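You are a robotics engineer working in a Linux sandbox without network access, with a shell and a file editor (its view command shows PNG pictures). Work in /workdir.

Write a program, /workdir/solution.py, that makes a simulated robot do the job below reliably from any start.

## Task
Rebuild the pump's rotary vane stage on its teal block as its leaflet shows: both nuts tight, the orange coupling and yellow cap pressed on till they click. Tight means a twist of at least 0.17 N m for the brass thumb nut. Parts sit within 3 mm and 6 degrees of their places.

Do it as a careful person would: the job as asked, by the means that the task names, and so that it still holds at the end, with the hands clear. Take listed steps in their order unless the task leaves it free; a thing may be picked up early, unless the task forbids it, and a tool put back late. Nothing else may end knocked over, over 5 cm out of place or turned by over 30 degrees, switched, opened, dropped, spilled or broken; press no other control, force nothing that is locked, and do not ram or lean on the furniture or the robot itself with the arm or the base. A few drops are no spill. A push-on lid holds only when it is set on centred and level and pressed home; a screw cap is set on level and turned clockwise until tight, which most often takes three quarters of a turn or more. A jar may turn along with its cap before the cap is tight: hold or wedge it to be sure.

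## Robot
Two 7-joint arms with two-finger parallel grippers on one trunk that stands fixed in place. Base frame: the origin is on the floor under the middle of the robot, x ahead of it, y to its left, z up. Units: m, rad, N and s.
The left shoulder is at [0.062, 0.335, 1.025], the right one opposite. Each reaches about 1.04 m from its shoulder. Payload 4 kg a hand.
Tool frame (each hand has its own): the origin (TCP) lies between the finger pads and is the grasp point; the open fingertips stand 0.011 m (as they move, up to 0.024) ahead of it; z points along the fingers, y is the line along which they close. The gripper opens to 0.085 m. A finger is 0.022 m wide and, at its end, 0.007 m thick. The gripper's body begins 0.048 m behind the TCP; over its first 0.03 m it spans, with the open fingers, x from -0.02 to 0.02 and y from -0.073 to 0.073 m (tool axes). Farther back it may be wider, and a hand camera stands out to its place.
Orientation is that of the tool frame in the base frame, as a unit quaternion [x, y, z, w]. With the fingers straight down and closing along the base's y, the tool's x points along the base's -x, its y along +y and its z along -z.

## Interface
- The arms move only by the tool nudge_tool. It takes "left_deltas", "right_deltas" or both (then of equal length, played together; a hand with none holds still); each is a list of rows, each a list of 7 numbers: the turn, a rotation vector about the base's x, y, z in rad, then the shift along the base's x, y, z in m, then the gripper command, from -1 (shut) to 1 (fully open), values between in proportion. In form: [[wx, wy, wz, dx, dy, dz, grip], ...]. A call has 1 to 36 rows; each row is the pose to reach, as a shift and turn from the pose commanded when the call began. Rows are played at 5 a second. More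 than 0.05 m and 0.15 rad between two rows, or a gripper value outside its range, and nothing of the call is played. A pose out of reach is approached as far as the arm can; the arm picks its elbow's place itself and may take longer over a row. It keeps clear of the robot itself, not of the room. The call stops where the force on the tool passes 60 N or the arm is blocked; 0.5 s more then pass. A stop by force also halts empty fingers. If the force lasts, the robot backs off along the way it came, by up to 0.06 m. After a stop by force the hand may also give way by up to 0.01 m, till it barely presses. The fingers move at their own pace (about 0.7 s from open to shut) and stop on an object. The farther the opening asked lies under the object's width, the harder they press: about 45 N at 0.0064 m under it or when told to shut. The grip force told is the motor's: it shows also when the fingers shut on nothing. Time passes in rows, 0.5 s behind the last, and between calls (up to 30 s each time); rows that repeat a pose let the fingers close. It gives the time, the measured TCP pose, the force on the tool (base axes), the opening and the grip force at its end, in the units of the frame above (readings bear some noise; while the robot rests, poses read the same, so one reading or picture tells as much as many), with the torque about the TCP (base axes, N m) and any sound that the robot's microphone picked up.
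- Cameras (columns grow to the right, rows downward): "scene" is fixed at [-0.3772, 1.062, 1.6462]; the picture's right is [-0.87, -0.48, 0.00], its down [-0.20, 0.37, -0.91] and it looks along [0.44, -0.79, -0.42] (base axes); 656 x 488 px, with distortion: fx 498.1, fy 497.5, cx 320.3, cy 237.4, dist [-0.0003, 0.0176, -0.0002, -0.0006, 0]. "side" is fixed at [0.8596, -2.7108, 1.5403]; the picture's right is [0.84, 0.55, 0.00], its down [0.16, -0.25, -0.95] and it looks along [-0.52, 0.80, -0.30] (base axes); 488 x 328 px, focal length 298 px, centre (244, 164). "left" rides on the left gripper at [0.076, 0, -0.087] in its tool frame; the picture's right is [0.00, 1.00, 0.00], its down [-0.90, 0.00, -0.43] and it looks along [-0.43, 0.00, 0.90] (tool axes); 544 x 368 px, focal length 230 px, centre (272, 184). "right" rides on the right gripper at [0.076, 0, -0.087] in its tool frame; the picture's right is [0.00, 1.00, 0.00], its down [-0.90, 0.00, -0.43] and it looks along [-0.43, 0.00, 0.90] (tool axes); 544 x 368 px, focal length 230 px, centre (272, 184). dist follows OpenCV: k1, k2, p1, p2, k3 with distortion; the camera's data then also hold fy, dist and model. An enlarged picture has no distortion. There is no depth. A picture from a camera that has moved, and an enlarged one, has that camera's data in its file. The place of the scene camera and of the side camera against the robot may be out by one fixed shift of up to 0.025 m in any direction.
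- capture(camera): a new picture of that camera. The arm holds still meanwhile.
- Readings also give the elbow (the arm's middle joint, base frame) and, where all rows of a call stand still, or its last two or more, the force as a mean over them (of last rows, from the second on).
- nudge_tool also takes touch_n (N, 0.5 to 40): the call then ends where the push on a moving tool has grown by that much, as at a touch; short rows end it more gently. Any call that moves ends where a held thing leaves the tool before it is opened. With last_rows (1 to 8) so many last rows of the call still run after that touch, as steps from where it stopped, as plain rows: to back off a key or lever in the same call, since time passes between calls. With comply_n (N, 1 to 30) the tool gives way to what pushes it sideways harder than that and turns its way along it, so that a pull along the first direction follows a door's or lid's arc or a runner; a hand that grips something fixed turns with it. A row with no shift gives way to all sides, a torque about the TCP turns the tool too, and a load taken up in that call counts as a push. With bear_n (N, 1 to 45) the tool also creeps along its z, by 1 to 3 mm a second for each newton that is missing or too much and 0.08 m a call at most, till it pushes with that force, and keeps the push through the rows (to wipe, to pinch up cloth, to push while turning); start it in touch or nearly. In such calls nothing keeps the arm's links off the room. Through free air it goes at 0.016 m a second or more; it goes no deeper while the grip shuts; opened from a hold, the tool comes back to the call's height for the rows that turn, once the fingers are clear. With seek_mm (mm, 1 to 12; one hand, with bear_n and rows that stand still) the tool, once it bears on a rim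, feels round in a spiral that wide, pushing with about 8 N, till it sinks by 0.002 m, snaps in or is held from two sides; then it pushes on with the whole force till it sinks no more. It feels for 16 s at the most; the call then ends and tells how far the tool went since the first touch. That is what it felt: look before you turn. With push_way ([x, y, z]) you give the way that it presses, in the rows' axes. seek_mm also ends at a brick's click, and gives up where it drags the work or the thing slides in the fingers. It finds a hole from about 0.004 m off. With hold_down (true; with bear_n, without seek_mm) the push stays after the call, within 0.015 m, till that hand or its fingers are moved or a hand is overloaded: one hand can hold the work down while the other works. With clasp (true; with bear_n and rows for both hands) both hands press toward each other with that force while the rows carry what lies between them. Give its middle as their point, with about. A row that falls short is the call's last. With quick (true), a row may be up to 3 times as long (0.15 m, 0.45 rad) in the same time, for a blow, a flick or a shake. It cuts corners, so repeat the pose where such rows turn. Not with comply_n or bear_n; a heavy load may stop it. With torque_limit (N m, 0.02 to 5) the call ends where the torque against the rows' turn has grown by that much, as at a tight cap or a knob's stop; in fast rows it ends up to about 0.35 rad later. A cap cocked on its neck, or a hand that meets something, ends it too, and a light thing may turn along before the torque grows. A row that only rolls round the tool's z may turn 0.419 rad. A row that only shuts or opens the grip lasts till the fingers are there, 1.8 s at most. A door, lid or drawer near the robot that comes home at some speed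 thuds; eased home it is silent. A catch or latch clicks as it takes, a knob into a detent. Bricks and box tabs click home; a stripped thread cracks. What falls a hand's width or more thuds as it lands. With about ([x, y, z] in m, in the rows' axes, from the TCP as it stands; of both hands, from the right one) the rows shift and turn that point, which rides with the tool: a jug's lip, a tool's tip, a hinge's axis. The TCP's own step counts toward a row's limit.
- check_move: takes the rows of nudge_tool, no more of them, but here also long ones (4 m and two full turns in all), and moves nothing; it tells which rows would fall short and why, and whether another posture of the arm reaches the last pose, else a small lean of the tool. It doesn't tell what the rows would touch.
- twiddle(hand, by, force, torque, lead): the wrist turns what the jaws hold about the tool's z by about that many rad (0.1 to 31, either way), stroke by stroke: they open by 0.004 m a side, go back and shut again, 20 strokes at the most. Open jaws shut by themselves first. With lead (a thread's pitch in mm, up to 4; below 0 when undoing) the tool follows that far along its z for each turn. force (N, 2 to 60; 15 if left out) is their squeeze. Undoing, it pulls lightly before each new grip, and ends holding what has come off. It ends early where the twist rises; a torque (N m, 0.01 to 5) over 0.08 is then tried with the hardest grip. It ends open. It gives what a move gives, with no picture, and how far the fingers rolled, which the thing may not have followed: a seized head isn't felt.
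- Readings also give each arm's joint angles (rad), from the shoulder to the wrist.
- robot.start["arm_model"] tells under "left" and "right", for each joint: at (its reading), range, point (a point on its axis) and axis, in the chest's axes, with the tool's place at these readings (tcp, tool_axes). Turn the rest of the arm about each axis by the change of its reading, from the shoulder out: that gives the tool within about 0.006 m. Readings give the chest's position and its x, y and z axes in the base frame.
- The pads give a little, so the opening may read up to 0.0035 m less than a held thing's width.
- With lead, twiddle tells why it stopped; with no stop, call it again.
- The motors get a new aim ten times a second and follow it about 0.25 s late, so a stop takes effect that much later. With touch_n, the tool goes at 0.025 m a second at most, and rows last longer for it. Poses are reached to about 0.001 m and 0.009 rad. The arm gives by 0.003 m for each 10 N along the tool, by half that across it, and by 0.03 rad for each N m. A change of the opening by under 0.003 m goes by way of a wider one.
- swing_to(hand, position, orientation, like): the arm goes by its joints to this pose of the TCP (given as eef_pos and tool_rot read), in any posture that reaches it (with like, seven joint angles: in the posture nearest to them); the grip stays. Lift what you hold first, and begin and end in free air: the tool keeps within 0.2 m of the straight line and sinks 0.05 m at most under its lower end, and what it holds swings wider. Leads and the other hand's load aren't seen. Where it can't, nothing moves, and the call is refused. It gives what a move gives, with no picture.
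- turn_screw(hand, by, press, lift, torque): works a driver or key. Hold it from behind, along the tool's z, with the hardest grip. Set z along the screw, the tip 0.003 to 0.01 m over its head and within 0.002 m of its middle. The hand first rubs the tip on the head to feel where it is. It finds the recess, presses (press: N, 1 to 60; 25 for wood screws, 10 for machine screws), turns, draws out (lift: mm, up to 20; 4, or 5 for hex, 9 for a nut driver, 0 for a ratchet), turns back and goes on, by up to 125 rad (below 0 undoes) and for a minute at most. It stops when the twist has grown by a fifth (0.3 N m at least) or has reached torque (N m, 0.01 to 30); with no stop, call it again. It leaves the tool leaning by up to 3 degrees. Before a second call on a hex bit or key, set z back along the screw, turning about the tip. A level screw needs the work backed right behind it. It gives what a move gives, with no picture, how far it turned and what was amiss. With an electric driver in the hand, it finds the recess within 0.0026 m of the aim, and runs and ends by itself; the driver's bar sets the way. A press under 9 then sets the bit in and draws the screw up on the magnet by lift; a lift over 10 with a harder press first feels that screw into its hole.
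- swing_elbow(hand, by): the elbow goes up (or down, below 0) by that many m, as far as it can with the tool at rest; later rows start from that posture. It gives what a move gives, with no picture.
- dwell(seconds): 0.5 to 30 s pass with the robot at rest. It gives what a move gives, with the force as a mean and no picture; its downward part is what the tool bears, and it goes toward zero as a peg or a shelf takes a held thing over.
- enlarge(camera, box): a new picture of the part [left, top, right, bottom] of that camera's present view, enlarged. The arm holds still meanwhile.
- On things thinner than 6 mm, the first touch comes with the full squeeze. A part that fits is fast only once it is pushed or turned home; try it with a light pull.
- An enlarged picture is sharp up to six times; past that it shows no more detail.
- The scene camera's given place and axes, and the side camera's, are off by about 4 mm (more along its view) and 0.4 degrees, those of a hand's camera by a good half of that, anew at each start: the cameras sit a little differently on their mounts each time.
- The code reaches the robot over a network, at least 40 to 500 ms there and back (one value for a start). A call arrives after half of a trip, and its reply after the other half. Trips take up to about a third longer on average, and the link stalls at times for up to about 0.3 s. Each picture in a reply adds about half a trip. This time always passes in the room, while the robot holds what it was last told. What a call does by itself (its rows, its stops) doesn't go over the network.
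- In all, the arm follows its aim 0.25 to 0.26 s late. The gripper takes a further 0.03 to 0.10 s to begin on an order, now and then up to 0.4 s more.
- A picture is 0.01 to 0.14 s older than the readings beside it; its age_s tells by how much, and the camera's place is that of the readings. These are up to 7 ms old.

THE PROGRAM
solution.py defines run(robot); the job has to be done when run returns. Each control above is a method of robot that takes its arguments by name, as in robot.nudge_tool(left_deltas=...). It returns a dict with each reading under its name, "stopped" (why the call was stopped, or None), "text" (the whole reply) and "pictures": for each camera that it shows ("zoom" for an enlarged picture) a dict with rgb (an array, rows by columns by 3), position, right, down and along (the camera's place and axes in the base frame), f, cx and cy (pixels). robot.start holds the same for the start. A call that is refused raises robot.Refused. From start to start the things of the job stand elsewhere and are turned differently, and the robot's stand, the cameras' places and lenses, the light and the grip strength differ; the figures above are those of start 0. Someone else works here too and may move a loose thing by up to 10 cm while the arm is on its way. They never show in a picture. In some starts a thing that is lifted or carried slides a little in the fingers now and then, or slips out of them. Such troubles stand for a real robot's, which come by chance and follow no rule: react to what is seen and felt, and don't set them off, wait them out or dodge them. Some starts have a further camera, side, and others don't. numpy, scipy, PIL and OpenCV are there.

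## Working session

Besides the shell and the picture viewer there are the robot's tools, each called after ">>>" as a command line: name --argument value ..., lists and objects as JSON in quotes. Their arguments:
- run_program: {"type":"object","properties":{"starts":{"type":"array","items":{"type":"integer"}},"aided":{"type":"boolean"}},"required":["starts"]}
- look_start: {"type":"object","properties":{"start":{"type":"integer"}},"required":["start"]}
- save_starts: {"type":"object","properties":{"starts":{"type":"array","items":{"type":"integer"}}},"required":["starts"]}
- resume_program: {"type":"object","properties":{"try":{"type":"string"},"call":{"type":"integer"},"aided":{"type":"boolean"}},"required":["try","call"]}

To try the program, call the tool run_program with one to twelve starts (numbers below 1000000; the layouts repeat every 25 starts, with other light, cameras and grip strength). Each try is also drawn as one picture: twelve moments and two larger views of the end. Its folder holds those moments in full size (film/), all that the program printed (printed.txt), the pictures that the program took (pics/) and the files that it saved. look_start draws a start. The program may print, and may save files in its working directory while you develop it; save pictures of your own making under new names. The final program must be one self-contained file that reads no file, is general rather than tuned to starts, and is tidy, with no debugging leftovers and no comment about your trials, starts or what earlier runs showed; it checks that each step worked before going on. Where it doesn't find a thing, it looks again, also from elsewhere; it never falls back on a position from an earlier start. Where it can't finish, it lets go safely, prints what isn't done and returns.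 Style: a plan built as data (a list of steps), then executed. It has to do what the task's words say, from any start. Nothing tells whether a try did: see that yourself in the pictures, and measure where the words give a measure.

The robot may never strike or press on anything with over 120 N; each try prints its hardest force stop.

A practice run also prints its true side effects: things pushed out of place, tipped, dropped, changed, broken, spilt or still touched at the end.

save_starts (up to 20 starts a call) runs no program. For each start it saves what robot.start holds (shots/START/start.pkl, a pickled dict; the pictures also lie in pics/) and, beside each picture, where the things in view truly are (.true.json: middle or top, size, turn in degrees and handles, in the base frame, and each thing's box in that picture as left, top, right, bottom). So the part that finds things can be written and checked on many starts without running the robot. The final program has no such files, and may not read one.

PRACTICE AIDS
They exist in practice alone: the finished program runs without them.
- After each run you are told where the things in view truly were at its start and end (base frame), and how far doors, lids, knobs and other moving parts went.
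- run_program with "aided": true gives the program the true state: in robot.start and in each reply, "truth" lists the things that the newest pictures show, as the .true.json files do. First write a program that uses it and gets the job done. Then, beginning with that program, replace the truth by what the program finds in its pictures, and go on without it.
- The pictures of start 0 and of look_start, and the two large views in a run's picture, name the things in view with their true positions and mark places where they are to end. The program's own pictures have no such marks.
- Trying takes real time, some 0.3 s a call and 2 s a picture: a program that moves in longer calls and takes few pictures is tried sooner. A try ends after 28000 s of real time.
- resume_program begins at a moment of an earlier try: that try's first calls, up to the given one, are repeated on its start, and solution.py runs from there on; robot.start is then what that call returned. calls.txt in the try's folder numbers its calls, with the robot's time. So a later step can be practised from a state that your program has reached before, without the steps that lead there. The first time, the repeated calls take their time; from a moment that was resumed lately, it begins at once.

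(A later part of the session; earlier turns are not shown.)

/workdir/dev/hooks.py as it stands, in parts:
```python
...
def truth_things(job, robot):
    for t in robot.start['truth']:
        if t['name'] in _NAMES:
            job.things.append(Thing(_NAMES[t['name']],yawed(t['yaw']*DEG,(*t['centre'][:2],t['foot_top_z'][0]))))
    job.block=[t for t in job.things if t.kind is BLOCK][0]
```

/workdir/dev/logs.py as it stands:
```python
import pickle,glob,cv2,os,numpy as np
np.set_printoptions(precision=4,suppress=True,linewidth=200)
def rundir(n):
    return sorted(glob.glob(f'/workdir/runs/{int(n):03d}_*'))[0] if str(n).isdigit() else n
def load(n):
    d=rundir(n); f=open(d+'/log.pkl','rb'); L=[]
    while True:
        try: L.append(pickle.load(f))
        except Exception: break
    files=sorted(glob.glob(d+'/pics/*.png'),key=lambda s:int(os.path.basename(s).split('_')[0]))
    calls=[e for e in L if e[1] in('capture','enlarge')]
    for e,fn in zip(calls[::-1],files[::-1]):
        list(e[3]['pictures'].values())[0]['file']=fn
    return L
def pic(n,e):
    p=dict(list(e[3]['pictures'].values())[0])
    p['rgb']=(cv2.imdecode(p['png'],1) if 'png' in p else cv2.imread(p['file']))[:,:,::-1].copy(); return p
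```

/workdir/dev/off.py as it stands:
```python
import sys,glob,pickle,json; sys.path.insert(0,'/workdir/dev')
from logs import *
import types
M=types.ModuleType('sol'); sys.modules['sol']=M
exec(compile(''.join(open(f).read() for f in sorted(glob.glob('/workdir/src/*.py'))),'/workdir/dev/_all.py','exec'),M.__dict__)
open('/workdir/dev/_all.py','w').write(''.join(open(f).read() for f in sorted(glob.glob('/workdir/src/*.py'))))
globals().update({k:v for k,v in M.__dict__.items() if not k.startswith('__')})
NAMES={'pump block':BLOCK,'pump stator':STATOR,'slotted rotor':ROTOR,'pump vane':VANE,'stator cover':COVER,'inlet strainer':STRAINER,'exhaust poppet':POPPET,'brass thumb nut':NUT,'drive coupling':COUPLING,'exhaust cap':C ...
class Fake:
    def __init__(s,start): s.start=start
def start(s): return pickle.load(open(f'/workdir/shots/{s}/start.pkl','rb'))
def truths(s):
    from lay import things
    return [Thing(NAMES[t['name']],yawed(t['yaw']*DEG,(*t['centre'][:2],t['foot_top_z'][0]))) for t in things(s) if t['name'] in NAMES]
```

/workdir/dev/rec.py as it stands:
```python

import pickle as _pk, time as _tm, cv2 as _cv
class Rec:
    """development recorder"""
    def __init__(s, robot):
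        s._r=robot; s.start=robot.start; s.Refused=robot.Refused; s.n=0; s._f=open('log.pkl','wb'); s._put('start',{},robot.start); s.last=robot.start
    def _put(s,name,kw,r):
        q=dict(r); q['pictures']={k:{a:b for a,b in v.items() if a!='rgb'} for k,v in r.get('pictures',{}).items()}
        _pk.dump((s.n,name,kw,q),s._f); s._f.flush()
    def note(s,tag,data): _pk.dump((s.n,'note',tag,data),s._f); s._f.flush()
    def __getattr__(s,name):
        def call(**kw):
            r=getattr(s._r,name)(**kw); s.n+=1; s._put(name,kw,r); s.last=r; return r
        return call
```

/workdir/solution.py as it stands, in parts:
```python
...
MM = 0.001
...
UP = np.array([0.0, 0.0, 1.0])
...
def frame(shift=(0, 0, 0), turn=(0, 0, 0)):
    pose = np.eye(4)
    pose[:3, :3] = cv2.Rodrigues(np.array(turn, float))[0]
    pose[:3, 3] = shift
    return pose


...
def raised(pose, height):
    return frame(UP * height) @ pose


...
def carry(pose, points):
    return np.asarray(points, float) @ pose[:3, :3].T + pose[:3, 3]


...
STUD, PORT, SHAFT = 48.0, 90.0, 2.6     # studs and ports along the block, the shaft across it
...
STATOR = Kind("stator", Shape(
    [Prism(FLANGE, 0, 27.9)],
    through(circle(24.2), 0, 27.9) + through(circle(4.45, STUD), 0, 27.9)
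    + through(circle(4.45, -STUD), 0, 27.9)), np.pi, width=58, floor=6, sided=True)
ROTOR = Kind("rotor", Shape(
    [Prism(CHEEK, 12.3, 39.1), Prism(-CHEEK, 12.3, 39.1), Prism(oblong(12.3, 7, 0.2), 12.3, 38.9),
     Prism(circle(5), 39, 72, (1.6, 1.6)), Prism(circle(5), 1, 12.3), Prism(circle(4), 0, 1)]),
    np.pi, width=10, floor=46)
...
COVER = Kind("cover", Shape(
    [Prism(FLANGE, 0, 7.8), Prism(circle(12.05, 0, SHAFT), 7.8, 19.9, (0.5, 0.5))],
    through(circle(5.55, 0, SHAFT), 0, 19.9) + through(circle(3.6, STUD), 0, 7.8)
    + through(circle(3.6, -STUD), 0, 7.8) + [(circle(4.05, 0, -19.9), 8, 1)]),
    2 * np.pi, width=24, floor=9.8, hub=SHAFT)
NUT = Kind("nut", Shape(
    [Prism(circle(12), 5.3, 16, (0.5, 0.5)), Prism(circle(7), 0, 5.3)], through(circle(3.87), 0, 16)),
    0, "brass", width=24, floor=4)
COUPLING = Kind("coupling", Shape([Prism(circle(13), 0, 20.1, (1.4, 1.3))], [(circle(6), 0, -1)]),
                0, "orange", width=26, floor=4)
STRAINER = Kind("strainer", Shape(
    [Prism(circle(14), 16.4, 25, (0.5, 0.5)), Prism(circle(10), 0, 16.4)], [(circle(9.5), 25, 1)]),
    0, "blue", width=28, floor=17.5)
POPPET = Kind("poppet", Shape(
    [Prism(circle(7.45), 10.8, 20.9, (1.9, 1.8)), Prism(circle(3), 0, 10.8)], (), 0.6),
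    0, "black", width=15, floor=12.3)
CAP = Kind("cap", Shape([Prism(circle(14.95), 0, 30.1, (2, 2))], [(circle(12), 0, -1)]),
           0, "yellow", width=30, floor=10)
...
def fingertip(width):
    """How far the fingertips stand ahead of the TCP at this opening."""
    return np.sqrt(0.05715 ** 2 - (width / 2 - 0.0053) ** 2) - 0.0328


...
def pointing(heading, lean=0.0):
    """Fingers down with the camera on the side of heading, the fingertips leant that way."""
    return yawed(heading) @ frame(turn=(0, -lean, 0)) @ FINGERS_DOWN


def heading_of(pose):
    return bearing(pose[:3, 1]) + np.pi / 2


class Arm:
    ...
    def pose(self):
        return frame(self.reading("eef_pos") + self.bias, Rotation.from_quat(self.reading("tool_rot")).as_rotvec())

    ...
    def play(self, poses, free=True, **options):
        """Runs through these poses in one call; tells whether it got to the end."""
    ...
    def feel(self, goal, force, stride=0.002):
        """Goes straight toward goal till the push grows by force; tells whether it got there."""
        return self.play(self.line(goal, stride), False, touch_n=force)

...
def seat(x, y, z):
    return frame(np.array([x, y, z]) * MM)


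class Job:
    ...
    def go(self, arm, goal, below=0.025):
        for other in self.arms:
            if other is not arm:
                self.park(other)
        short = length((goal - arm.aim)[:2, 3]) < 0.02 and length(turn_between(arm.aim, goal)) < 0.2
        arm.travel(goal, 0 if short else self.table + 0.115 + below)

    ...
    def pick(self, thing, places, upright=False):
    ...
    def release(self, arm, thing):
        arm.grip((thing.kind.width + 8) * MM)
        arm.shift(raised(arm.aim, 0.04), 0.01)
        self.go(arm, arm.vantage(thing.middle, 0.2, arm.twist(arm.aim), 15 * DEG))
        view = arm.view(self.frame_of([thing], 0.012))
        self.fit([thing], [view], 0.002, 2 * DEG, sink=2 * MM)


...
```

>>> run_program --starts '[0,1,2,3,4,9,12,13,15,17,19,22]'

```text
start 0: the program ran to its end; ended at 25 s after 20 calls; force stops 0; side effects: none; picture: runs/009_start0/film.png
truly, at the start (base frame, m): pump block middle [0.709, 0.118, 0.775], turned -139.0 degrees; pump stator middle [0.578, 0.249, 0.754], turned 57.0 degrees; slotted rotor middle [0.792, 0.043, 0.782], turned -39.0 degrees; pump vane middle [0.73, -0.034, 0.771], turned -39.0 degrees; pump vane middle [0.76, 0.003, 0.771], turned -39.0 degrees; stator cover middle [0.416, 0.201, 0.75], turned -74.0 degrees; inlet strainer middle [0.456, 0.323, 0.752], turned 111.0 degrees; exhaust poppet middle [0.699, -0.072, 0.757], turned -39.0 degrees; brass thumb nut middle [0.757, 0.298, 0.748], turned 121.0 degrees; brass thumb nut middle [0.67, 0.315, 0.748], turned 58.0 degrees; drive coupling middle [0.586, -0.052, 0.75], turned 88.0 degrees; exhaust cap middle [0.521, 0.07, 0.755], turned -154.0 degrees; rotary vane stage leaflet middle [0.887, 0.396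, 0.873], turned -48.0 degrees; rotor stand middle [0.746, -0.014, 0.753], turned -39.0 degrees
truly, at the end (base frame, m): pump block middle [0.709, 0.118, 0.775], turned -139.0 degrees; pump stator middle [0.578, 0.249, 0.754], turned 57.0 degrees; slotted rotor middle [0.792, 0.043, 0.782], turned -39.0 degrees; pump vane middle [0.73, -0.034, 0.771], turned -39.0 degrees; pump vane middle [0.76, 0.003, 0.771], turned -39.0 degrees; stator cover middle [0.416, 0.201, 0.75], turned -74.0 degrees; inlet strainer middle [0.456, 0.323, 0.752], turned 111.0 degrees; exhaust poppet middle [0.699, -0.072, 0.757], turned -39.0 degrees; brass thumb nut middle [0.757, 0.298, 0.748], turned 121.0 degrees; brass thumb nut middle [0.67, 0.315, 0.748], turned 58.0 degrees; drive coupling middle [0.586, -0.052, 0.75], turned 88.0 degrees; exhaust cap middle [0.521, 0.07, 0.755], turned -154.0 degrees; funnel lid middle [0.803, -0.173, 0.753], turned -45.0 degrees; rotor stand middle [0.746, -0.014, 0.753], turned -39.0 degrees; funnel cup middle [0.838, -0.06, 0.774], turned -45.0 degrees; rubber bung middle [0.88, -0.145, 0.751], turned -45.0 degrees

start 1: the program ran to its end; ended at 25 s after 20 calls; force stops 0; side effects: none; picture: runs/009_start1/film.png
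truly, at the start (base frame, m): pump block middle [0.593, 0.031, 0.775], turned -51.0 degrees; pump stator middle [0.456, 0.208, 0.754], turned -26.0 degrees; slotted rotor middle [0.75, -0.05, 0.782], turned -48.0 degrees; pump vane middle [0.677, -0.117, 0.771], turned -48.0 degrees; pump vane middle [0.711, -0.085, 0.771], turned -48.0 degrees; stator cover middle [0.373, 0.044, 0.75], turned -68.0 degrees; inlet strainer middle [0.734, 0.116, 0.752], turned -163.0 degrees; exhaust poppet middle [0.64, -0.15, 0.757], turned -48.0 degrees; brass thumb nut middle [0.681, 0.143, 0.748], turned -82.0 degrees; brass thumb nut middle [0.587, 0.195, 0.748], turned 57.0 degrees; drive coupling middle [0.417, -0.085, 0.75], turned 161.0 degrees; exhaust cap middle [0.483, -0.053, 0.755], turned 39.0 degrees; rotor stand middle [0.695, -0.1, 0.753], turned -48.0 degrees; funnel cup middle [0.767, -0.202, 0.774], turned -45.0 degrees; rotary vane stage leaflet middle [0.797, 0.264, 0.873], turned -47.0 degrees; funnel lid middle [0.732, -0.315, 0.753], turned -45.0 degrees
truly, at the end (base frame, m): pump block middle [0.593, 0.031, 0.775], turned -51.0 degrees; pump stator middle [0.456, 0.208, 0.754], turned -26.0 degrees; slotted rotor middle [0.75, -0.05, 0.782], turned -48.0 degrees; pump vane middle [0.677, -0.117, 0.771], turned -48.0 degrees; pump vane middle [0.711, -0.085, 0.771], turned -48.0 degrees; stator cover middle [0.373, 0.044, 0.75], turned -68.0 degrees; inlet strainer middle [0.734, 0.116, 0.752], turned -163.0 degrees; exhaust poppet middle [0.64, -0.15, 0.757], turned -48.0 degrees; brass thumb nut middle [0.681, 0.143, 0.748], turned -82.0 degrees; brass thumb nut middle [0.587, 0.195, 0.748], turned 57.0 degrees; drive coupling middle [0.417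, -0.085, 0.75], turned 161.0 degrees; exhaust cap middle [0.483, -0.053, 0.755], turned 39.0 degrees; door lever middle [0.538, 0.766, 1.021], turned to -0.0 degrees (shut 0.0, open 40.0); rotor stand middle [0.695, -0.1, 0.753], turned -48.0 degrees; funnel cup middle [0.767, -0.202, 0.774], turned -45.0 degrees; funnel lid middle [0.732, -0.315, 0.753], turned -45.0 degrees
truly, parts that move: door lever turns from 0 (shut) to 40 (open) degrees: -0 at the start, -0 to -0 on the way, -0 at the end; door turns from 0 (shut) to 100 (open) degrees: 0 at the start, 0 to 0 on the way, 0 at the end

start 2: the program ran to its end; ended at 34 s after 20 calls; force stops 0; side effects: none; picture: runs/009_start2/film.png
truly, at the start (base frame, m): pump block middle [0.559, 0.157, 0.775], turned -50.0 degrees; pump stator middle [0.451, 0.061, 0.754], turned -118.0 degrees; slotted rotor middle [0.8, 0.101, 0.782], turned -55.0 degrees; pump vane middle [0.719, 0.044, 0.771], turned -55.0 degrees; pump vane middle [0.758, 0.071, 0.771], turned -55.0 degrees; stator cover middle [0.506, -0.067, 0.75], turned -155.0 degrees; inlet strainer middle [0.529, 0.316, 0.752], turned -32.0 degrees; exhaust poppet middle [0.679, 0.016, 0.757], turned -55.0 degrees; brass thumb nut middle [0.322, 0.077, 0.748], turned 67.0 degrees; brass thumb nut middle [0.542, 0.034, 0.748], turned -36.0 degrees; drive coupling middle [0.661, 0.216, 0.75], turned 61.0 degrees; exhaust cap middle [0.406, -0.041, 0.755], turned -158.0 degrees; funnel cup middle [0.767, -0.131, 0.774], turned -45.0 degrees; rotor stand middle [0.74, 0.058, 0.753], turned -55.0 degrees; rotary vane stage leaflet middle [0.806, 0.323, 0.873], turned -48.0 degrees; funnel lid middle [0.732, -0.244,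 0.753], turned -45.0 degrees
truly, at the end (base frame, m): pump block middle [0.559, 0.157, 0.775], turned -50.0 degrees; pump stator middle [0.451, 0.061, 0.754], turned -118.0 degrees; slotted rotor middle [0.8, 0.101, 0.782], turned -55.0 degrees; pump vane middle [0.719, 0.044, 0.771], turned -55.0 degrees; pump vane middle [0.758, 0.071, 0.771], turned -55.0 degrees; stator cover middle [0.506, -0.067, 0.75], turned -155.0 degrees; inlet strainer middle [0.529, 0.316, 0.752], turned -32.0 degrees; exhaust poppet middle [0.679, 0.016, 0.757], turned -55.0 degrees; brass thumb nut middle [0.322, 0.077, 0.748], turned 67.0 degrees; brass thumb nut middle [0.542, 0.034, 0.748], turned -36.0 degrees; drive coupling middle [0.661, 0.216, 0.75], turned 61.0 degrees; exhaust cap middle [0.406, -0.041, 0.755], turned -158.0 degrees; funnel cup middle [0.767, -0.131, 0.774], turned -45.0 degrees; funnel lid middle [0.732, -0.244, 0.753], turned -45.0 degrees; rubber bung middle [0.81, -0.216, 0.751], turned -45.0 degrees; side-arm flask middle [0.88, -0.114, 0.792], turned 105.0 degrees

start 3: the program ran to its end; ended at 26 s after 20 calls; force stops 0; side effects: none; picture: runs/009_start3/film.png
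truly, at the start (base frame, m): pump block middle [0.604, 0.221, 0.775], turned -45.0 degrees; pump stator middle [0.495, 0.394, 0.754], turned 150.0 degrees; slotted rotor middle [0.793, 0.127, 0.782], turned -58.0 degrees; pump vane middle [0.709, 0.074, 0.771], turned -58.0 degrees; pump vane middle [0.749, 0.099, 0.771], turned -58.0 degrees; stator cover middle [0.347, 0.216, 0.75], turned 54.0 degrees; inlet strainer middle [0.41, 0.364, 0.752], turned 141.0 degrees; exhaust poppet middle [0.668, 0.048, 0.757], turned -58.0 degrees; brass thumb nut middle [0.533, 0.109, 0.748], turned -106.0 degrees; brass thumb nut middle [0.433, 0.141, 0.748], turned 60.0 degrees; drive coupling middle [0.713, 0.305, 0.75], turned 10.0 degrees; exhaust cap middle [0.479, 0.206, 0.755], turned -49.0 degrees; rotor stand middle [0.73, 0.087, 0.753], turned -58.0 degrees; funnel lid middle [0.767, -0.138, 0.753], turned -45.0 degrees; funnel cup middle [0.803, -0.025, 0.774], turned -45.0 degrees
truly, at the end (base frame, m): pump block middle [0.604, 0.221, 0.775], turned -45.0 degrees; pump stator middle [0.495, 0.394, 0.754], turned 150.0 degrees; slotted rotor middle [0.793, 0.127, 0.782], turned -58.0 degrees; pump vane middle [0.709, 0.074, 0.771], turned -58.0 degrees; pump vane middle [0.749, 0.099, 0.771], turned -58.0 degrees; stator cover middle [0.347, 0.216, 0.75], turned 54.0 degrees; inlet strainer middle [0.41, 0.364, 0.752], turned 141.0 degrees; exhaust poppet middle [0.668, 0.048, 0.757], turned -58.0 degrees; brass thumb nut middle [0.533, 0.109, 0.748], turned -106.0 degrees; brass thumb nut middle [0.433, 0.141, 0.748], turned 60.0 degrees; drive coupling middle [0.713, 0.305, 0.75], turned 10.0 degrees; exhaust cap middle [0.479, 0.206, 0.755], turned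 -49.0 degrees; funnel lid middle [0.767, -0.138, 0.753], turned -45.0 degrees; funnel cup middle [0.803, -0.025, 0.774], turned -45.0 degrees; rubber bung middle [0.845, -0.11, 0.751], turned -45.0 degrees; rotor stand middle [0.73, 0.087, 0.753], turned -58.0 degrees

start 4: the program ran to its end; ended at 28 s after 20 calls; force stops 0; side effects: none; picture: runs/009_start4/film.png
truly, at the start (base frame, m): pump block middle [0.6, 0.044, 0.775], turned -42.0 degrees; pump stator middle [0.602, 0.186, 0.754], turned 131.0 degrees; slotted rotor middle [0.83, -0.029, 0.782], turned -61.0 degrees; pump vane middle [0.744, -0.076, 0.771], turned -61.0 degrees; pump vane middle [0.785, -0.054, 0.771], turned -61.0 degrees; stator cover middle [0.433, 0.204, 0.75], turned -139.0 degrees; inlet strainer middle [0.338, 0.115, 0.752], turned -82.0 degrees; exhaust poppet middle [0.7, -0.1, 0.757], turned -61.0 degrees; brass thumb nut middle [0.459, 0.049, 0.748], turned 47.0 degrees; brass thumb nut middle [0.547, -0.088, 0.748], turned 135.0 degrees; drive coupling middle [0.734, 0.061, 0.75], turned 153.0 degrees; exhaust cap middle [0.525, -0.17, 0.755], turned -95.0 degrees; funnel cup middle [0.767, -0.202, 0.774], turned -45.0 degrees; funnel lid middle [0.732, -0.315, 0.753], turned -45.0 degrees; rotor stand middle [0.765, -0.064, 0.753], turned -61.0 degrees; rotary vane stage leaflet middle [0.818, 0.221, 0.873], turned -47.0 degrees
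truly, at the end (base frame, m): pump block middle [0.6, 0.044, 0.775], turned -42.0 degrees; pump stator middle [0.602, 0.186, 0.754], turned 131.0 degrees; slotted rotor middle [0.83, -0.029, 0.782], turned -61.0 degrees; pump vane middle [0.744, -0.076, 0.771], turned -61.0 degrees; pump vane middle [0.785, -0.054, 0.771], turned -61.0 degrees; stator cover middle [0.433, 0.204, 0.75], turned -139.0 degrees; inlet strainer middle [0.338, 0.115, 0.752], turned -82.0 degrees; exhaust poppet middle [0.7, -0.1, 0.757], turned -61.0 degrees; brass thumb nut middle [0.459, 0.049, 0.748], turned 47.0 degrees; brass thumb nut middle [0.547, -0.088, 0.748], turned 135.0 degrees; drive coupling middle [0.734, 0.061, 0.75], turned 153.0 degrees; exhaust cap middle [0.525, -0.17, 0.755], turned -95.0 degrees; funnel cup middle [0.767, -0.202, 0.774], turned -45.0 degrees; funnel lid middle [0.732, -0.315, 0.753], turned -45.0 degrees; rotor stand middle [0.765, -0.064, 0.753], turned -61.0 degrees; rubber bung middle [0.81, -0.286, 0.751], turned -45.0 degrees
truly, parts that move: door turns from 0 (shut) to 100 (open) degrees: 0 at the start, 0 to 0 on the way, 0 at the end

start 9: the program ran to its end; ended at 32 s after 20 calls; force stops 0; side effects: none; picture: runs/009_start9/film.png
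truly, at the start (base frame, m): pump block middle [0.578, 0.085, 0.775], turned 138.0 degrees; pump stator middle [0.591, 0.219, 0.754], turned 133.0 degrees; slotted rotor middle [0.756, -0.093, 0.782], turned -76.0 degrees; pump vane middle [0.66, -0.118, 0.771], turned -76.0 degrees; pump vane middle [0.706, -0.106, 0.771], turned -76.0 degrees; stator cover middle [0.377, 0.081, 0.75], turned 88.0 degrees; inlet strainer middle [0.661, 0.132, 0.752], turned 12.0 degrees; exhaust poppet middle [0.613, -0.13, 0.757], turned -76.0 degrees; brass thumb nut middle [0.488, -0.026, 0.748], turned -103.0 degrees; brass thumb nut middle [0.755, 0.112, 0.748], turned -93.0 degrees; drive coupling middle [0.477, -0.09, 0.75], turned 90.0 degrees; exhaust cap middle [0.719, 0.064, 0.755], turned 39.0 degrees; rotor stand middle [0.684, -0.111, 0.753], turned -76.0 degrees; funnel cup middle [0.803, -0.166, 0.774], turned -45.0 degrees; rotary vane stage leaflet middle [0.8, 0.306, 0.873], turned -43.0 degrees; funnel lid middle [0.767, -0.279, 0.753], turned -45.0 degrees
truly, at the end (base frame, m): pump block middle [0.578, 0.085, 0.775], turned 138.0 degrees; pump stator middle [0.591, 0.219, 0.754], turned 133.0 degrees; slotted rotor middle [0.756, -0.093, 0.782], turned -76.0 degrees; pump vane middle [0.66, -0.118, 0.771], turned -76.0 degrees; pump vane middle [0.706, -0.106, 0.771], turned -76.0 degrees; stator cover middle [0.377, 0.081, 0.75], turned 88.0 degrees; inlet strainer middle [0.661, 0.132, 0.752], turned 12.0 degrees; exhaust poppet middle [0.613, -0.13, 0.757], turned -76.0 degrees; brass thumb nut middle [0.488, -0.026, 0.748], turned -103.0 degrees; brass thumb nut middle [0.755, 0.112, 0.748], turned -93.0 degrees; drive coupling middle [0.477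, -0.09, 0.75], turned 90.0 degrees; exhaust cap middle [0.719, 0.064, 0.755], turned 39.0 degrees; rotor stand middle [0.684, -0.111, 0.753], turned -76.0 degrees; funnel cup middle [0.803, -0.166, 0.774], turned -45.0 degrees; funnel lid middle [0.767, -0.279, 0.753], turned -45.0 degrees; rubber bung middle [0.845, -0.251, 0.751], turned -45.0 degrees

start 12: the program ran to its end; ended at 22 s after 19 calls; force stops 0; side effects: none; picture: runs/009_start12/film.png
truly, at the start (base frame, m): pump block middle [0.488, -0.244, 0.775], turned -89.0 degrees; pump stator middle [0.513, -0.044, 0.754], turned -50.0 degrees; slotted rotor middle [0.62, -0.408, 0.782], turned -75.0 degrees; pump vane middle [0.524, -0.433, 0.771], turned -75.0 degrees; pump vane middle [0.569, -0.421, 0.771], turned -75.0 degrees; stator cover middle [0.375, -0.061, 0.75], turned 116.0 degrees; inlet strainer middle [0.276, -0.3, 0.752], turned 119.0 degrees; exhaust poppet middle [0.476, -0.445, 0.757], turned -75.0 degrees; brass thumb nut middle [0.586, -0.165, 0.748], turned -35.0 degrees; brass thumb nut middle [0.355, -0.245, 0.748], turned -158.0 degrees; exhaust cap middle [0.382, -0.175, 0.755], turned 132.0 degrees; funnel cup middle [0.45, -0.535, 0.774], turned -90.0 degrees; rubber bung middle [0.42, -0.625, 0.751], turned -90.0 degrees; side-arm flask middle [0.541, -0.603, 0.792], turned 60.0 degrees; funnel lid middle [0.345, -0.59, 0.753], turned -90.0 degrees; flask weight ring middle [0.47, -0.74, 0.753], turned -90.0 degrees
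truly, at the end (base frame, m): pump block middle [0.488, -0.244, 0.775], turned -89.0 degrees; pump stator middle [0.513, -0.044, 0.754], turned -50.0 degrees; slotted rotor middle [0.62, -0.408, 0.782], turned -75.0 degrees; pump vane middle [0.524, -0.433, 0.771], turned -75.0 degrees; pump vane middle [0.569, -0.421, 0.771], turned -75.0 degrees; stator cover middle [0.375, -0.061, 0.75], turned 116.0 degrees; inlet strainer middle [0.276, -0.3, 0.752], turned 119.0 degrees; exhaust poppet middle [0.476, -0.445, 0.757], turned -75.0 degrees; brass thumb nut middle [0.586, -0.165, 0.748], turned -35.0 degrees; brass thumb nut middle [0.355, -0.245, 0.748], turned -158.0 degrees; drive coupling middle [0.286, -0.23, 0.75], turned 18.0 degrees; exhaust cap middle [0.382, -0.175, 0.755], turned 132.0 degrees; rotary vane stage leaflet middle [0.779, -0.246, 0.873], turned -87.0 degrees; rotor stand middle [0.548, -0.427, 0.753], turned -75.0 degrees

start 13: the program ran to its end; ended at 26 s after 20 calls; force stops 0; side effects: none; picture: runs/009_start13/film.png
truly, at the start (base frame, m): pump block middle [0.582, 0.205, 0.775], turned -93.0 degrees; pump stator middle [0.503, 0.397, 0.754], turned 109.0 degrees; slotted rotor middle [0.736, 0.135, 0.782], turned -46.0 degrees; stator cover middle [0.34, 0.226, 0.75], turned -16.0 degrees; inlet strainer middle [0.481, 0.076, 0.752], turned 29.0 degrees; exhaust poppet middle [0.629, 0.031, 0.757], turned -46.0 degrees; brass thumb nut middle [0.525, 0.047, 0.748], turned -92.0 degrees; brass thumb nut middle [0.817, 0.015, 0.748], turned 31.0 degrees; drive coupling middle [0.421, 0.278, 0.75], turned -146.0 degrees; exhaust cap middle [0.44, 0.112, 0.755], turned -117.0 degrees; rotary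 vane stage leaflet middle [0.752, 0.42, 0.873], turned -49.0 degrees; rotor stand middle [0.682, 0.083, 0.753], turned -46.0 degrees; funnel lid middle [0.732, -0.173, 0.753], turned -45.0 degrees
truly, at the end (base frame, m): pump block middle [0.582, 0.205, 0.775], turned -93.0 degrees; pump stator middle [0.503, 0.397, 0.754], turned 109.0 degrees; slotted rotor middle [0.736, 0.135, 0.782], turned -46.0 degrees; pump vane middle [0.665, 0.065, 0.771], turned -46.0 degrees; pump vane middle [0.698, 0.098, 0.771], turned -46.0 degrees; stator cover middle [0.34, 0.226, 0.75], turned -16.0 degrees; inlet strainer middle [0.481, 0.076, 0.752], turned 29.0 degrees; exhaust poppet middle [0.629, 0.031, 0.757], turned -46.0 degrees; brass thumb nut middle [0.525, 0.047, 0.748], turned -92.0 degrees; brass thumb nut middle [0.817, 0.015, 0.748], turned 31.0 degrees; drive coupling middle [0.421, 0.278, 0.75], turned -146.0 degrees; exhaust cap middle [0.44, 0.112, 0.755], turned -117.0 degrees; funnel lid middle [0.732, -0.173, 0.753], turned -45.0 degrees; funnel cup middle [0.767, -0.06, 0.774], turned -45.0 degrees; rubber bung middle [0.81, -0.145, 0.751], turned -45.0 degrees; rotor stand middle [0.682, 0.083, 0.753], turned -46.0 degrees
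truly, parts that move: door lever turns from 0 (shut) to 40 (open) degrees: -0 at the start, -0 to -0 on the way, -0 at the end

start 15: the program ran to its end; ended at 29 s after 20 calls; force stops 0; side effects: none; picture: runs/009_start15/film.png
truly, at the start (base frame, m): pump block middle [0.554, 0.109, 0.775], turned 20.0 degrees; pump stator middle [0.487, 0.262, 0.754], turned 64.0 degrees; slotted rotor middle [0.781, -0.04, 0.782], turned -42.0 degrees; pump vane middle [0.715, -0.114, 0.771], turned -42.0 degrees; pump vane middle [0.746, -0.079, 0.771], turned -42.0 degrees; stator cover middle [0.409, 0.011, 0.75], turned -42.0 degrees; inlet strainer middle [0.608, -0.252, 0.752], turned 24.0 degrees; exhaust poppet middle [0.683, -0.151, 0.757], turned -42.0 degrees; brass thumb nut middle [0.756, 0.02, 0.748], turned -61.0 degrees; brass thumb nut middle [0.408, 0.174, 0.748], turned 167.0 degrees; drive coupling middle [0.656, -0.065, 0.75], turned 13.0 degrees; exhaust cap middle [0.53, -0.102, 0.755], turned -26.0 degrees; funnel lid middle [0.732, -0.315, 0.753], turned -45.0 degrees; funnel cup middle [0.767, -0.202, 0.774], turned -45.0 degrees; rotor stand middle [0.732, -0.095, 0.753], turned -42.0 degrees; rubber bung middle [0.81, -0.286, 0.751], turned -45.0 degrees
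truly, at the end (base frame, m): pump block middle [0.554, 0.109, 0.775], turned 20.0 degrees; pump stator middle [0.487, 0.262, 0.754], turned 64.0 degrees; slotted rotor middle [0.781, -0.04, 0.782], turned -42.0 degrees; pump vane middle [0.715, -0.114, 0.771], turned -42.0 degrees; pump vane middle [0.746, -0.079, 0.771], turned -42.0 degrees; stator cover middle [0.409, 0.011, 0.75], turned -42.0 degrees; inlet strainer middle [0.608, -0.252, 0.752], turned 24.0 degrees; exhaust poppet middle [0.683, -0.151, 0.757], turned -42.0 degrees; brass thumb nut middle [0.756, 0.02, 0.748], turned -61.0 degrees; brass thumb nut middle [0.408, 0.174, 0.748], turned 167.0 degrees; drive coupling middle [0.656, -0.065, 0.75], turned 13.0 degrees; exhaust cap middle [0.53, -0.102, 0.755], turned -26.0 degrees; door lever middle [0.538, 0.766, 1.021], turned to -0.0 degrees (shut 0.0, open 40.0); funnel cup middle [0.767, -0.202, 0.774], turned -45.0 degrees; rotor stand middle [0.732, -0.095, 0.753], turned -42.0 degrees; funnel lid middle [0.732, -0.315, 0.753], turned -45.0 degrees
truly, parts that move: door lever turns from 0 (shut) to 40 (open) degrees: -0 at the start, -0 to -0 on the way, -0 at the end; door turns from 0 (shut) to 100 (open) degrees: 0 at the start, 0 to 0 on the way, 0 at the end

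start 17: the program ran to its end; ended at 25 s after 19 calls; force stops 0; side effects: none; picture: runs/009_start17/film.png
truly, at the start (base frame, m): pump block middle [0.497, -0.254, 0.775], turned -97.0 degrees; pump stator middle [0.615, -0.228, 0.754], turned 99.0 degrees; slotted rotor middle [0.63, -0.453, 0.782], turned -74.0 degrees; pump vane middle [0.534, -0.48, 0.771], turned -74.0 degrees; pump vane middle [0.58, -0.467, 0.771], turned -74.0 degrees; stator cover middle [0.572, -0.06, 0.75], turned -151.0 degrees; inlet strainer middle [0.371, -0.459, 0.752], turned -66.0 degrees; exhaust poppet middle [0.487, -0.493, 0.757], turned -74.0 degrees; brass thumb nut middle [0.369, -0.124, 0.748], turned 159.0 degrees; brass thumb nut middle [0.276, -0.266, 0.748], turned -111.0 degrees; drive coupling middle [0.279, -0.49, 0.75], turned -134.0 degrees; exhaust cap middle [0.371, -0.208, 0.755], turned -101.0 degrees; funnel lid middle [0.345, -0.64, 0.753], turned -90.0 degrees; rubber bung middle [0.42, -0.675, 0.751], turned -90.0 degrees; funnel cup middle [0.45, -0.585, 0.774], turned -90.0 degrees
truly, at the end (base frame, m): pump block middle [0.497, -0.254, 0.775], turned -97.0 degrees; pump stator middle [0.615, -0.228, 0.754], turned 99.0 degrees; slotted rotor middle [0.63, -0.453, 0.782], turned -74.0 degrees; pump vane middle [0.534, -0.48, 0.771], turned -74.0 degrees; pump vane middle [0.58, -0.467, 0.771], turned -74.0 degrees; stator cover middle [0.572, -0.06, 0.75], turned -151.0 degrees; inlet strainer middle [0.371, -0.459, 0.752], turned -66.0 degrees; exhaust poppet middle [0.487, -0.493, 0.757], turned -74.0 degrees; brass thumb nut middle [0.369, -0.124, 0.748], turned 159.0 degrees; brass thumb nut middle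 [0.276, -0.266, 0.748], turned -111.0 degrees; drive coupling middle [0.279, -0.49, 0.75], turned -134.0 degrees; exhaust cap middle [0.371, -0.208, 0.755], turned -101.0 degrees; rotary vane stage leaflet middle [0.803, -0.262, 0.873], turned -91.0 degrees; rotor stand middle [0.558, -0.473, 0.753], turned -74.0 degrees

start 19: the program ran to its end; ended at 26 s after 19 calls; force stops 0; side effects: none; picture: runs/009_start19/film.png
truly, at the start (base frame, m): pump block middle [0.475, -0.258, 0.775], turned -93.0 degrees; pump stator middle [0.511, -0.049, 0.754], turned -92.0 degrees; slotted rotor middle [0.523, -0.462, 0.782], turned -94.0 degrees; pump vane middle [0.424, -0.456, 0.771], turned -94.0 degrees; pump vane middle [0.471, -0.458, 0.771], turned -94.0 degrees; stator cover middle [0.358, -0.082, 0.75], turned -104.0 degrees; inlet strainer middle [0.361, 0.023, 0.752], turned 75.0 degrees; exhaust poppet middle [0.375, -0.452, 0.757], turned -94.0 degrees; brass thumb nut middle [0.339, -0.195, 0.748], turned -27.0 degrees; brass thumb nut middle [0.617, -0.345, 0.748], turned 155.0 degrees; drive coupling middle [0.597, -0.111, 0.75], turned -25.0 degrees; exhaust cap middle [0.349, -0.324, 0.755], turned -97.0 degrees; funnel cup middle [0.45, -0.535, 0.774], turned -90.0 degrees; side-arm flask middle [0.541, -0.603, 0.792], turned 60.0 degrees; rotor stand middle [0.449, -0.457, 0.753], turned -94.0 degrees; rubber bung middle [0.42, -0.625, 0.751], turned -90.0 degrees
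truly, at the end (base frame, m): pump block middle [0.475, -0.258, 0.775], turned -93.0 degrees; pump stator middle [0.511, -0.049, 0.754], turned -92.0 degrees; slotted rotor middle [0.523, -0.462, 0.782], turned -94.0 degrees; pump vane middle [0.424, -0.456, 0.771], turned -94.0 degrees; pump vane middle [0.471, -0.458, 0.771], turned -94.0 degrees; stator cover middle [0.358, -0.082, 0.75], turned -104.0 degrees; inlet strainer middle [0.361, 0.023, 0.752], turned 75.0 degrees; exhaust poppet middle [0.375, -0.452, 0.757], turned -94.0 degrees; brass thumb nut middle [0.339, -0.195, 0.748], turned -27.0 degrees; brass thumb nut middle [0.617, -0.345, 0.748], turned 155.0 degrees; drive coupling middle [0.597, -0.111, 0.75], turned -25.0 degrees; exhaust cap middle [0.349, -0.324, 0.755], turned -97.0 degrees; rotary vane stage leaflet middle [0.78, -0.283, 0.873], turned -92.0 degrees; rotor stand middle [0.449, -0.457, 0.753], turned -94.0 degrees

start 22: the program ran to its end; ended at 27 s after 20 calls; force stops 0; side effects: none; picture: runs/009_start22/film.png
truly, at the start (base frame, m): pump block middle [0.644, -0.01, 0.775], turned -44.0 degrees; pump stator middle [0.642, 0.186, 0.754], turned -47.0 degrees; slotted rotor middle [0.848, -0.079, 0.782], turned -55.0 degrees; pump vane middle [0.767, -0.136, 0.771], turned -55.0 degrees; pump vane middle [0.805, -0.109, 0.771], turned -55.0 degrees; stator cover middle [0.417, 0.017, 0.75], turned -110.0 degrees; inlet strainer middle [0.496, 0.223, 0.752], turned 132.0 degrees; exhaust poppet middle [0.727, -0.164, 0.757], turned -55.0 degrees; brass thumb nut middle [0.497, 0.144, 0.748], turned 176.0 degrees; brass thumb nut middle [0.657, -0.187, 0.748], turned 121.0 degrees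; drive coupling middle [0.631, -0.115, 0.75], turned -31.0 degrees; exhaust cap middle [0.489, -0.08, 0.755], turned 116.0 degrees; rotary vane stage leaflet middle [0.84, 0.285, 0.873], turned -43.0 degrees
truly, at the end (base frame, m): pump block middle [0.644, -0.01, 0.775], turned -44.0 degrees; pump stator middle [0.642, 0.186, 0.754], turned -47.0 degrees; slotted rotor middle [0.848, -0.079, 0.782], turned -55.0 degrees; pump vane middle [0.767, -0.136, 0.771], turned -55.0 degrees; pump vane middle [0.805, -0.109, 0.771], turned -55.0 degrees; stator cover middle [0.417, 0.017, 0.75], turned -110.0 degrees; inlet strainer middle [0.496, 0.223, 0.752], turned 132.0 degrees; exhaust poppet middle [0.727, -0.164, 0.757], turned -55.0 degrees; brass thumb nut middle [0.497, 0.144, 0.748], turned 176.0 degrees; brass thumb nut middle [0.657, -0.187, 0.748], turned 121.0 degrees; drive coupling middle [0.631, -0.115, 0.75], turned -31.0 degrees; exhaust cap middle [0.489, -0.08, 0.755], turned 116.0 degrees; rotor stand middle [0.787, -0.122, 0.753], turned -55.0 degrees; funnel cup middle [0.838, -0.202, 0.774], turned -45.0 degrees; funnel lid middle [0.803, -0.315, 0.753], turned -45.0 degrees; rubber bung middle [0.88, -0.286, 0.751], turned -45.0 degrees
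```

```bash
cd /workdir; ls runs; tail -1 runs/009*/calls.txt
```

```text
003_start0
004_start5
005_start5
006_start5
007_start5
008_start5
009_start0
009_start1
009_start12
009_start13
009_start15
009_start17
009_start19
009_start2
009_start22
009_start3
009_start4
009_start9tail: option used in invalid context -- 1
```

```bash
cd /workdir/dev && cat > t4.py <<'EOF'
from off import *
ims=[]
for s in (0,9,17):
    L=load(f'/workdir/runs/009_start{s}')
    row=[pic(0,e)['rgb'] for e in L if e[1]=='capture']
    ims.append(np.hstack([cv2.resize(r,(408,276),interpolation=cv2.INTER_AREA) for r in row]))
L=load(f'/workdir/runs/009_start9')
E=[pic(0,e)['rgb'] for e in L if e[1]=='enlarge']
for k in (0,4): ims.append(np.hstack([cv2.resize(r,(408,276),interpolation=cv2.INTER_AREA) for r in E[k:k+4]]))
cv2.imwrite('m.png',np.vstack(ims)[:,:,::-1])
EOF
python t4.py
```

```text
(no output)
```

View /workdir/dev/m.png

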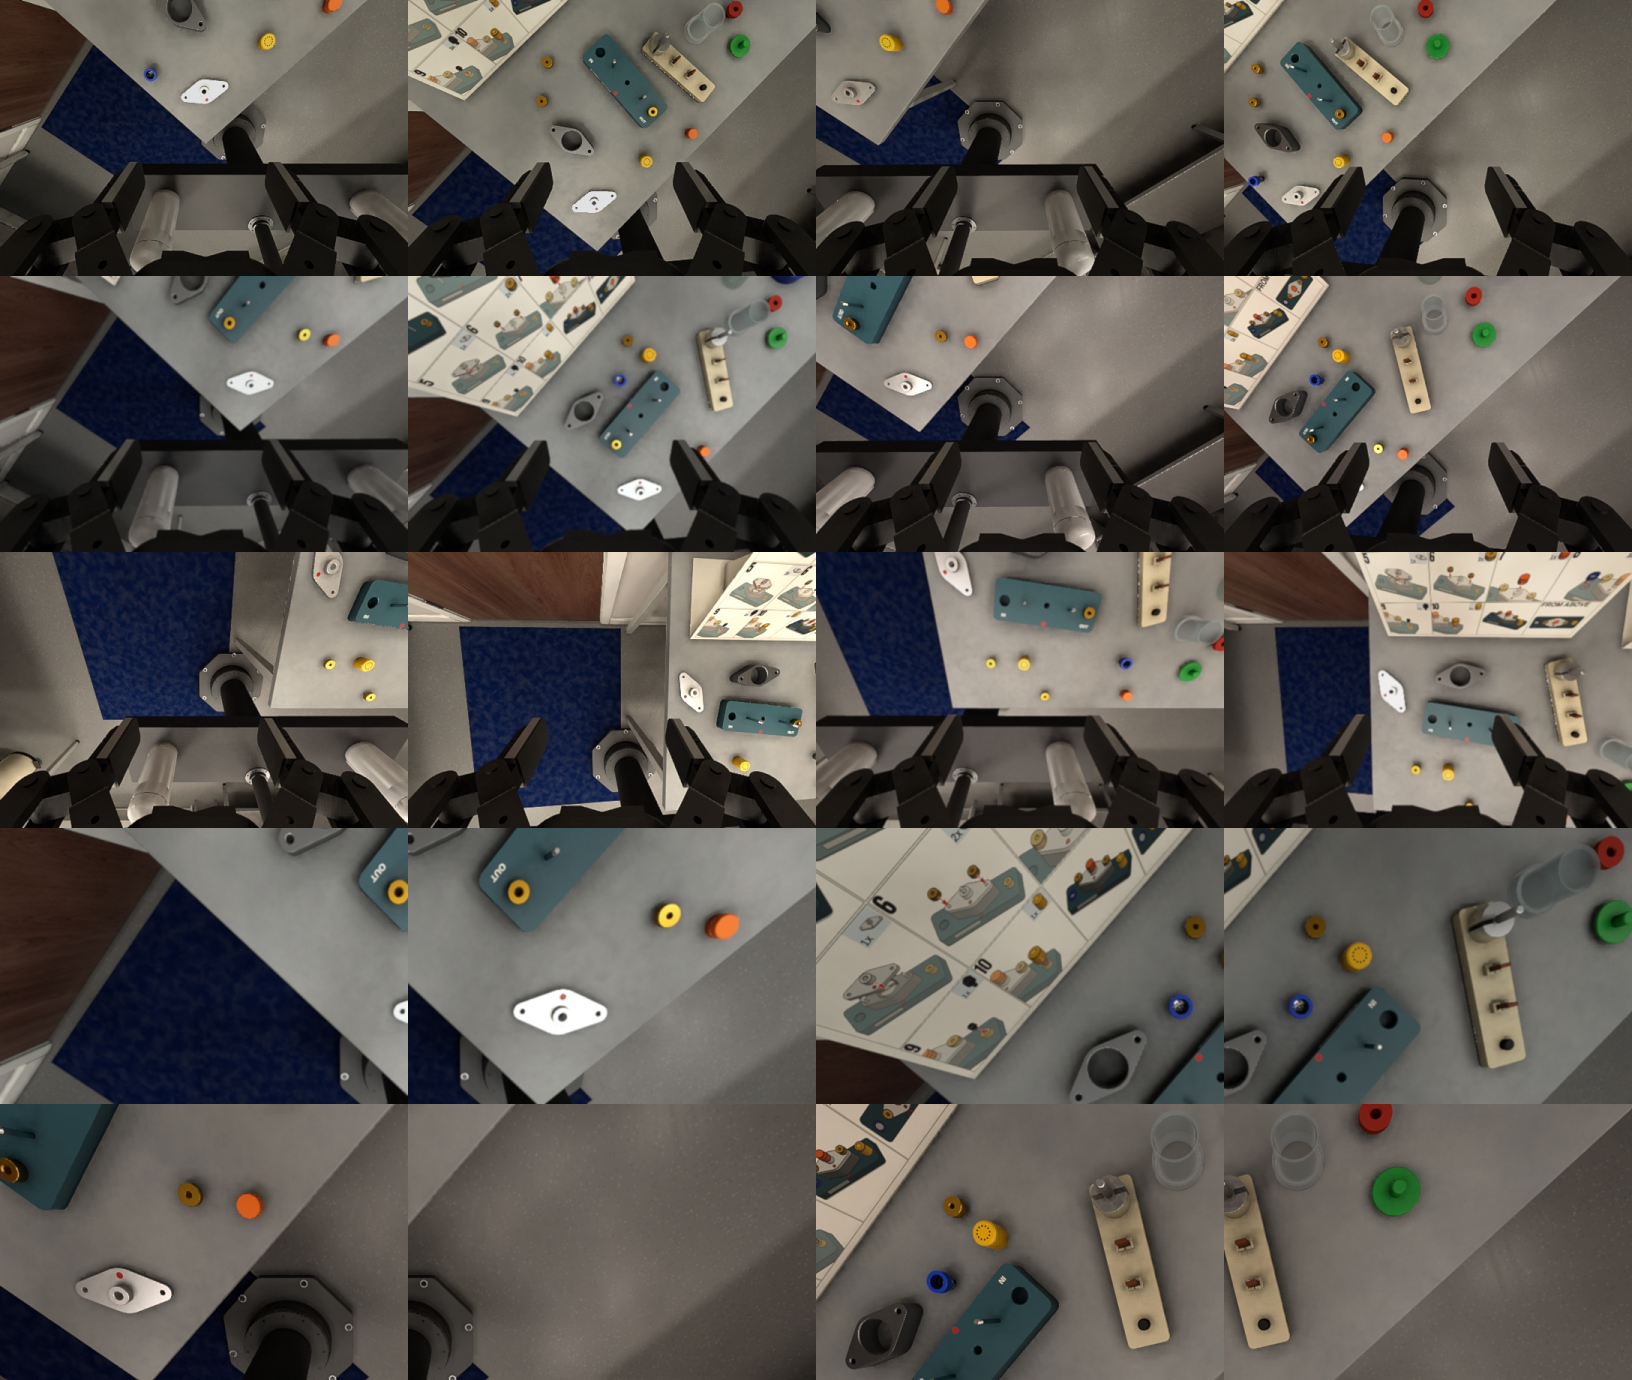

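```bash
cd /workdir && cat > dev/exp3.py <<'EOF'
def run(robot):
    robot=Rec(robot); _ROB[0]=robot
    job=Job(robot); truth_things(job,robot)
    def get(k): return [t for t in job.things if t.kind is k and not t.fitted][0]
    def txt(arm,tool): print('   TXT',[l for l in arm.reply['text'].split('\n') if not l.startswith(('left_','right_','chest'))], [k for k in arm.reply if not k.startswith(('left_','right_','chest'))], arm.force, (arm.pose-tool)[:3,3]/MM)
    for kind,place,entry in [(STRAINER,seat(-90,0,8),16),(POPPET,seat(90,0,26),11),(CAP,seat(90,0,24),24),(STATOR,seat(0,0,24),45),(ROTOR,seat(0,SHAFT,12),41),(COVER,seat(0,0,52),32),(COUPLING,seat(0,SHAFT,73),11)]:
        t=get(kind); print('=====',kind.name,robot.n)
        arm,hold=job.pick(t,[job.block.pose@place],kind is NUT)
        tool=job.place(arm,t,hold,place,entry*MM,0)
        job.release(arm,t)
        if kind in (COUPLING,CAP):
            top=carry(t.pose,(0,0,kind.shape.size[2]))
            tool=frame(top+UP*fingertip(0))@pointing(heading_of(arm.aim))
            arm.opening=0
            job.go(arm,raised(tool,0.02))
            arm.feel(raised(tool,-0.005),3); txt(arm,tool)
            for f in (5,10,15,20,25,30,40):
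                arm.play([arm.aim]*6,False,bear_n=f); txt(arm,tool)
            job.release(arm,t)
    print('\n'*60)
EOF
cat src/*.py dev/rec.py dev/hooks.py dev/exp3.py > solution.py
```

```text
(no output)
```

>>> run_program --starts '[19]' --aided true

```text
start 19: the program crashed; ended at 141 s after 92 calls; force stops 0; side effects: none; picture: runs/010_start19/film.png
truly, at the start (base frame, m): pump block middle [0.475, -0.258, 0.775], turned -93.0 degrees; pump stator middle [0.511, -0.049, 0.754], turned -92.0 degrees; slotted rotor middle [0.523, -0.462, 0.782], turned -94.0 degrees; pump vane middle [0.424, -0.456, 0.771], turned -94.0 degrees; pump vane middle [0.471, -0.458, 0.771], turned -94.0 degrees; stator cover middle [0.358, -0.082, 0.75], turned -104.0 degrees; inlet strainer middle [0.361, 0.023, 0.752], turned 75.0 degrees; exhaust poppet middle [0.375, -0.452, 0.757], turned -94.0 degrees; brass thumb nut middle [0.339, -0.195, 0.748], turned -27.0 degrees; brass thumb nut middle [0.617, -0.345, 0.748], turned 155.0 degrees; drive coupling middle [0.597, -0.111, 0.75], turned -25.0 degrees; exhaust cap middle [0.349, -0.324, 0.755], turned -97.0 degrees; funnel cup middle [0.45, -0.535, 0.774], turned -90.0 degrees; side-arm flask middle [0.541, -0.603, 0.792], turned 60.0 degrees; rotor stand middle [0.449, -0.457, 0.753], turned -94.0 degrees; rubber bung middle [0.42, -0.625, 0.751], turned -90.0 degrees
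truly, at the end (base frame, m): pump block middle [0.475, -0.258, 0.775], turned -93.0 degrees; pump stator middle [0.511, -0.049, 0.754], turned -92.0 degrees; slotted rotor middle [0.523, -0.462, 0.782], turned -94.0 degrees; pump vane middle [0.424, -0.456, 0.771], turned -94.0 degrees; pump vane middle [0.471, -0.458, 0.771], turned -94.0 degrees; stator cover middle [0.358, -0.082, 0.75], turned -104.0 degrees; inlet strainer middle [0.48, -0.168, 0.76], turned 58.0 degrees; exhaust poppet middle [0.472, -0.348, 0.776], turned -64.0 degrees; brass thumb nut middle [0.339, -0.195, 0.748], turned -27.0 degrees; brass thumb nut middle [0.617, -0.345, 0.748], turned 155.0 degrees; drive coupling middle [0.597, -0.111, 0.75], turned -25.0 degrees; exhaust cap middle [0.471, -0.349, 0.78], turned -108.0 degrees; rotor stand middle [0.449, -0.457, 0.753], turned -94.0 degrees; funnel cup middle [0.45, -0.535, 0.774], turned -90.0 degrees; funnel lid middle [0.345, -0.59, 0.753], turned -90.0 degrees; rotary vane stage leaflet middle [0.78, -0.283, 0.873], turned -92.0 degrees
  0.3]
  fit25 c76 cap [-0.11  0.25 -0.16] [0. 0. 0.] q=0.97 z=739.92
HOLD [-4.42  0.05 25.91]
  fit26 c79 cap [-0.02 -0.01 -0.12] [-0.12  0.03 -0.02] q=0.96 z=808.56
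INHAND [-0.04  0.02  0.11] [-0.06  0.11 -0.  ] 0.9637096774193549 0.0297 [ 0.9 -0.1 -0.4]
  fit27 c80 block [-0.86 -0.69 -0.28] [0.   0.   0.35] q=0.95 z=740.16
   err [ 0.26  0.34 -0.28] [ 0.11 -0.04 -0.39]
   err [0.26 0.24 0.02] [-0.08  0.17 -0.12]
   err [-0.24  0.44 -1.08] [-0.08  0.17 -0.12]
DOWN True [-0.14 -0.06  1.12] [-0.8  0.1  2.1] [ 0.01 -0.02  0.  ] []
DOWN True [-0.04 -0.16  1.12] [-0.1  0.4  1.9] [-0.01  0.01  0.01] []
DOWN True [-0.04 -0.16  1.12] [-0.4  1.   3.6] [ 0.01  0.   -0.05] []
DOWN True [-0.04 -0.16  1.12] [-0.3 -0.1  2.5] [ 0.01  0.01 -0.04] []
  fit28 c91 cap [ 0.19 -0.5   1.79] [0. 0. 0.] q=1.00 z=765.95
Traceback (most recent call last):
  File "solution.py", line 584, in call
    self.reply = getattr(self.robot, control)(**arguments)
                 ~~~~~~~~~~~~~~~~~~~~~~~~~~~~^^^^^^^^^^^^^
  File "solution.py", line 918, in call
    r=getattr(s._r,name)(**kw); s.n+=1; s._put(name,kw,r); s.last=r; return r
Refused: row 8 steps farther than a row can; nothing moved

The above exception was the direct cause of the following exception:

Traceback (most recent call last):
  File "solution.py", line 954, in run
    job.go(arm,raised(tool,0.02))
    ~~~~~~^^^^^^^^^^^^^^^^^^^^^^^
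  File "solution.py", line 740, in go
    arm.travel(goal, 0 if short else self.table + 0.115 + below)
    ~~~~~~~~~~^^^^^^^^^^^^^^^^^^^^^^^^^^^^^^^^^^^^^^^^^^^^^^^^^^
  File "solution.py", line 662, in travel
    if not self.play(rows[first:first + 22], first + 22 >= len(rows)):
           ~~~~~~~~~^^^^^^^^^^^^^^^^^^^^^^^^^^^^^^^^^^^^^^^^^^^^^^^^^
  File "solution.py", line 593, in play
    reply = self.call("nudge_tool", **{f"{self.side}_deltas": rows}, **options)
  File "solution.py", line 586, in call
    raise Trouble(f"the {self.side} arm refused {control}: {refusal}") from refusal
<run_path>.Trouble: the left arm refused nudge_tool: row 8 steps farther than a row can; nothing moved
```

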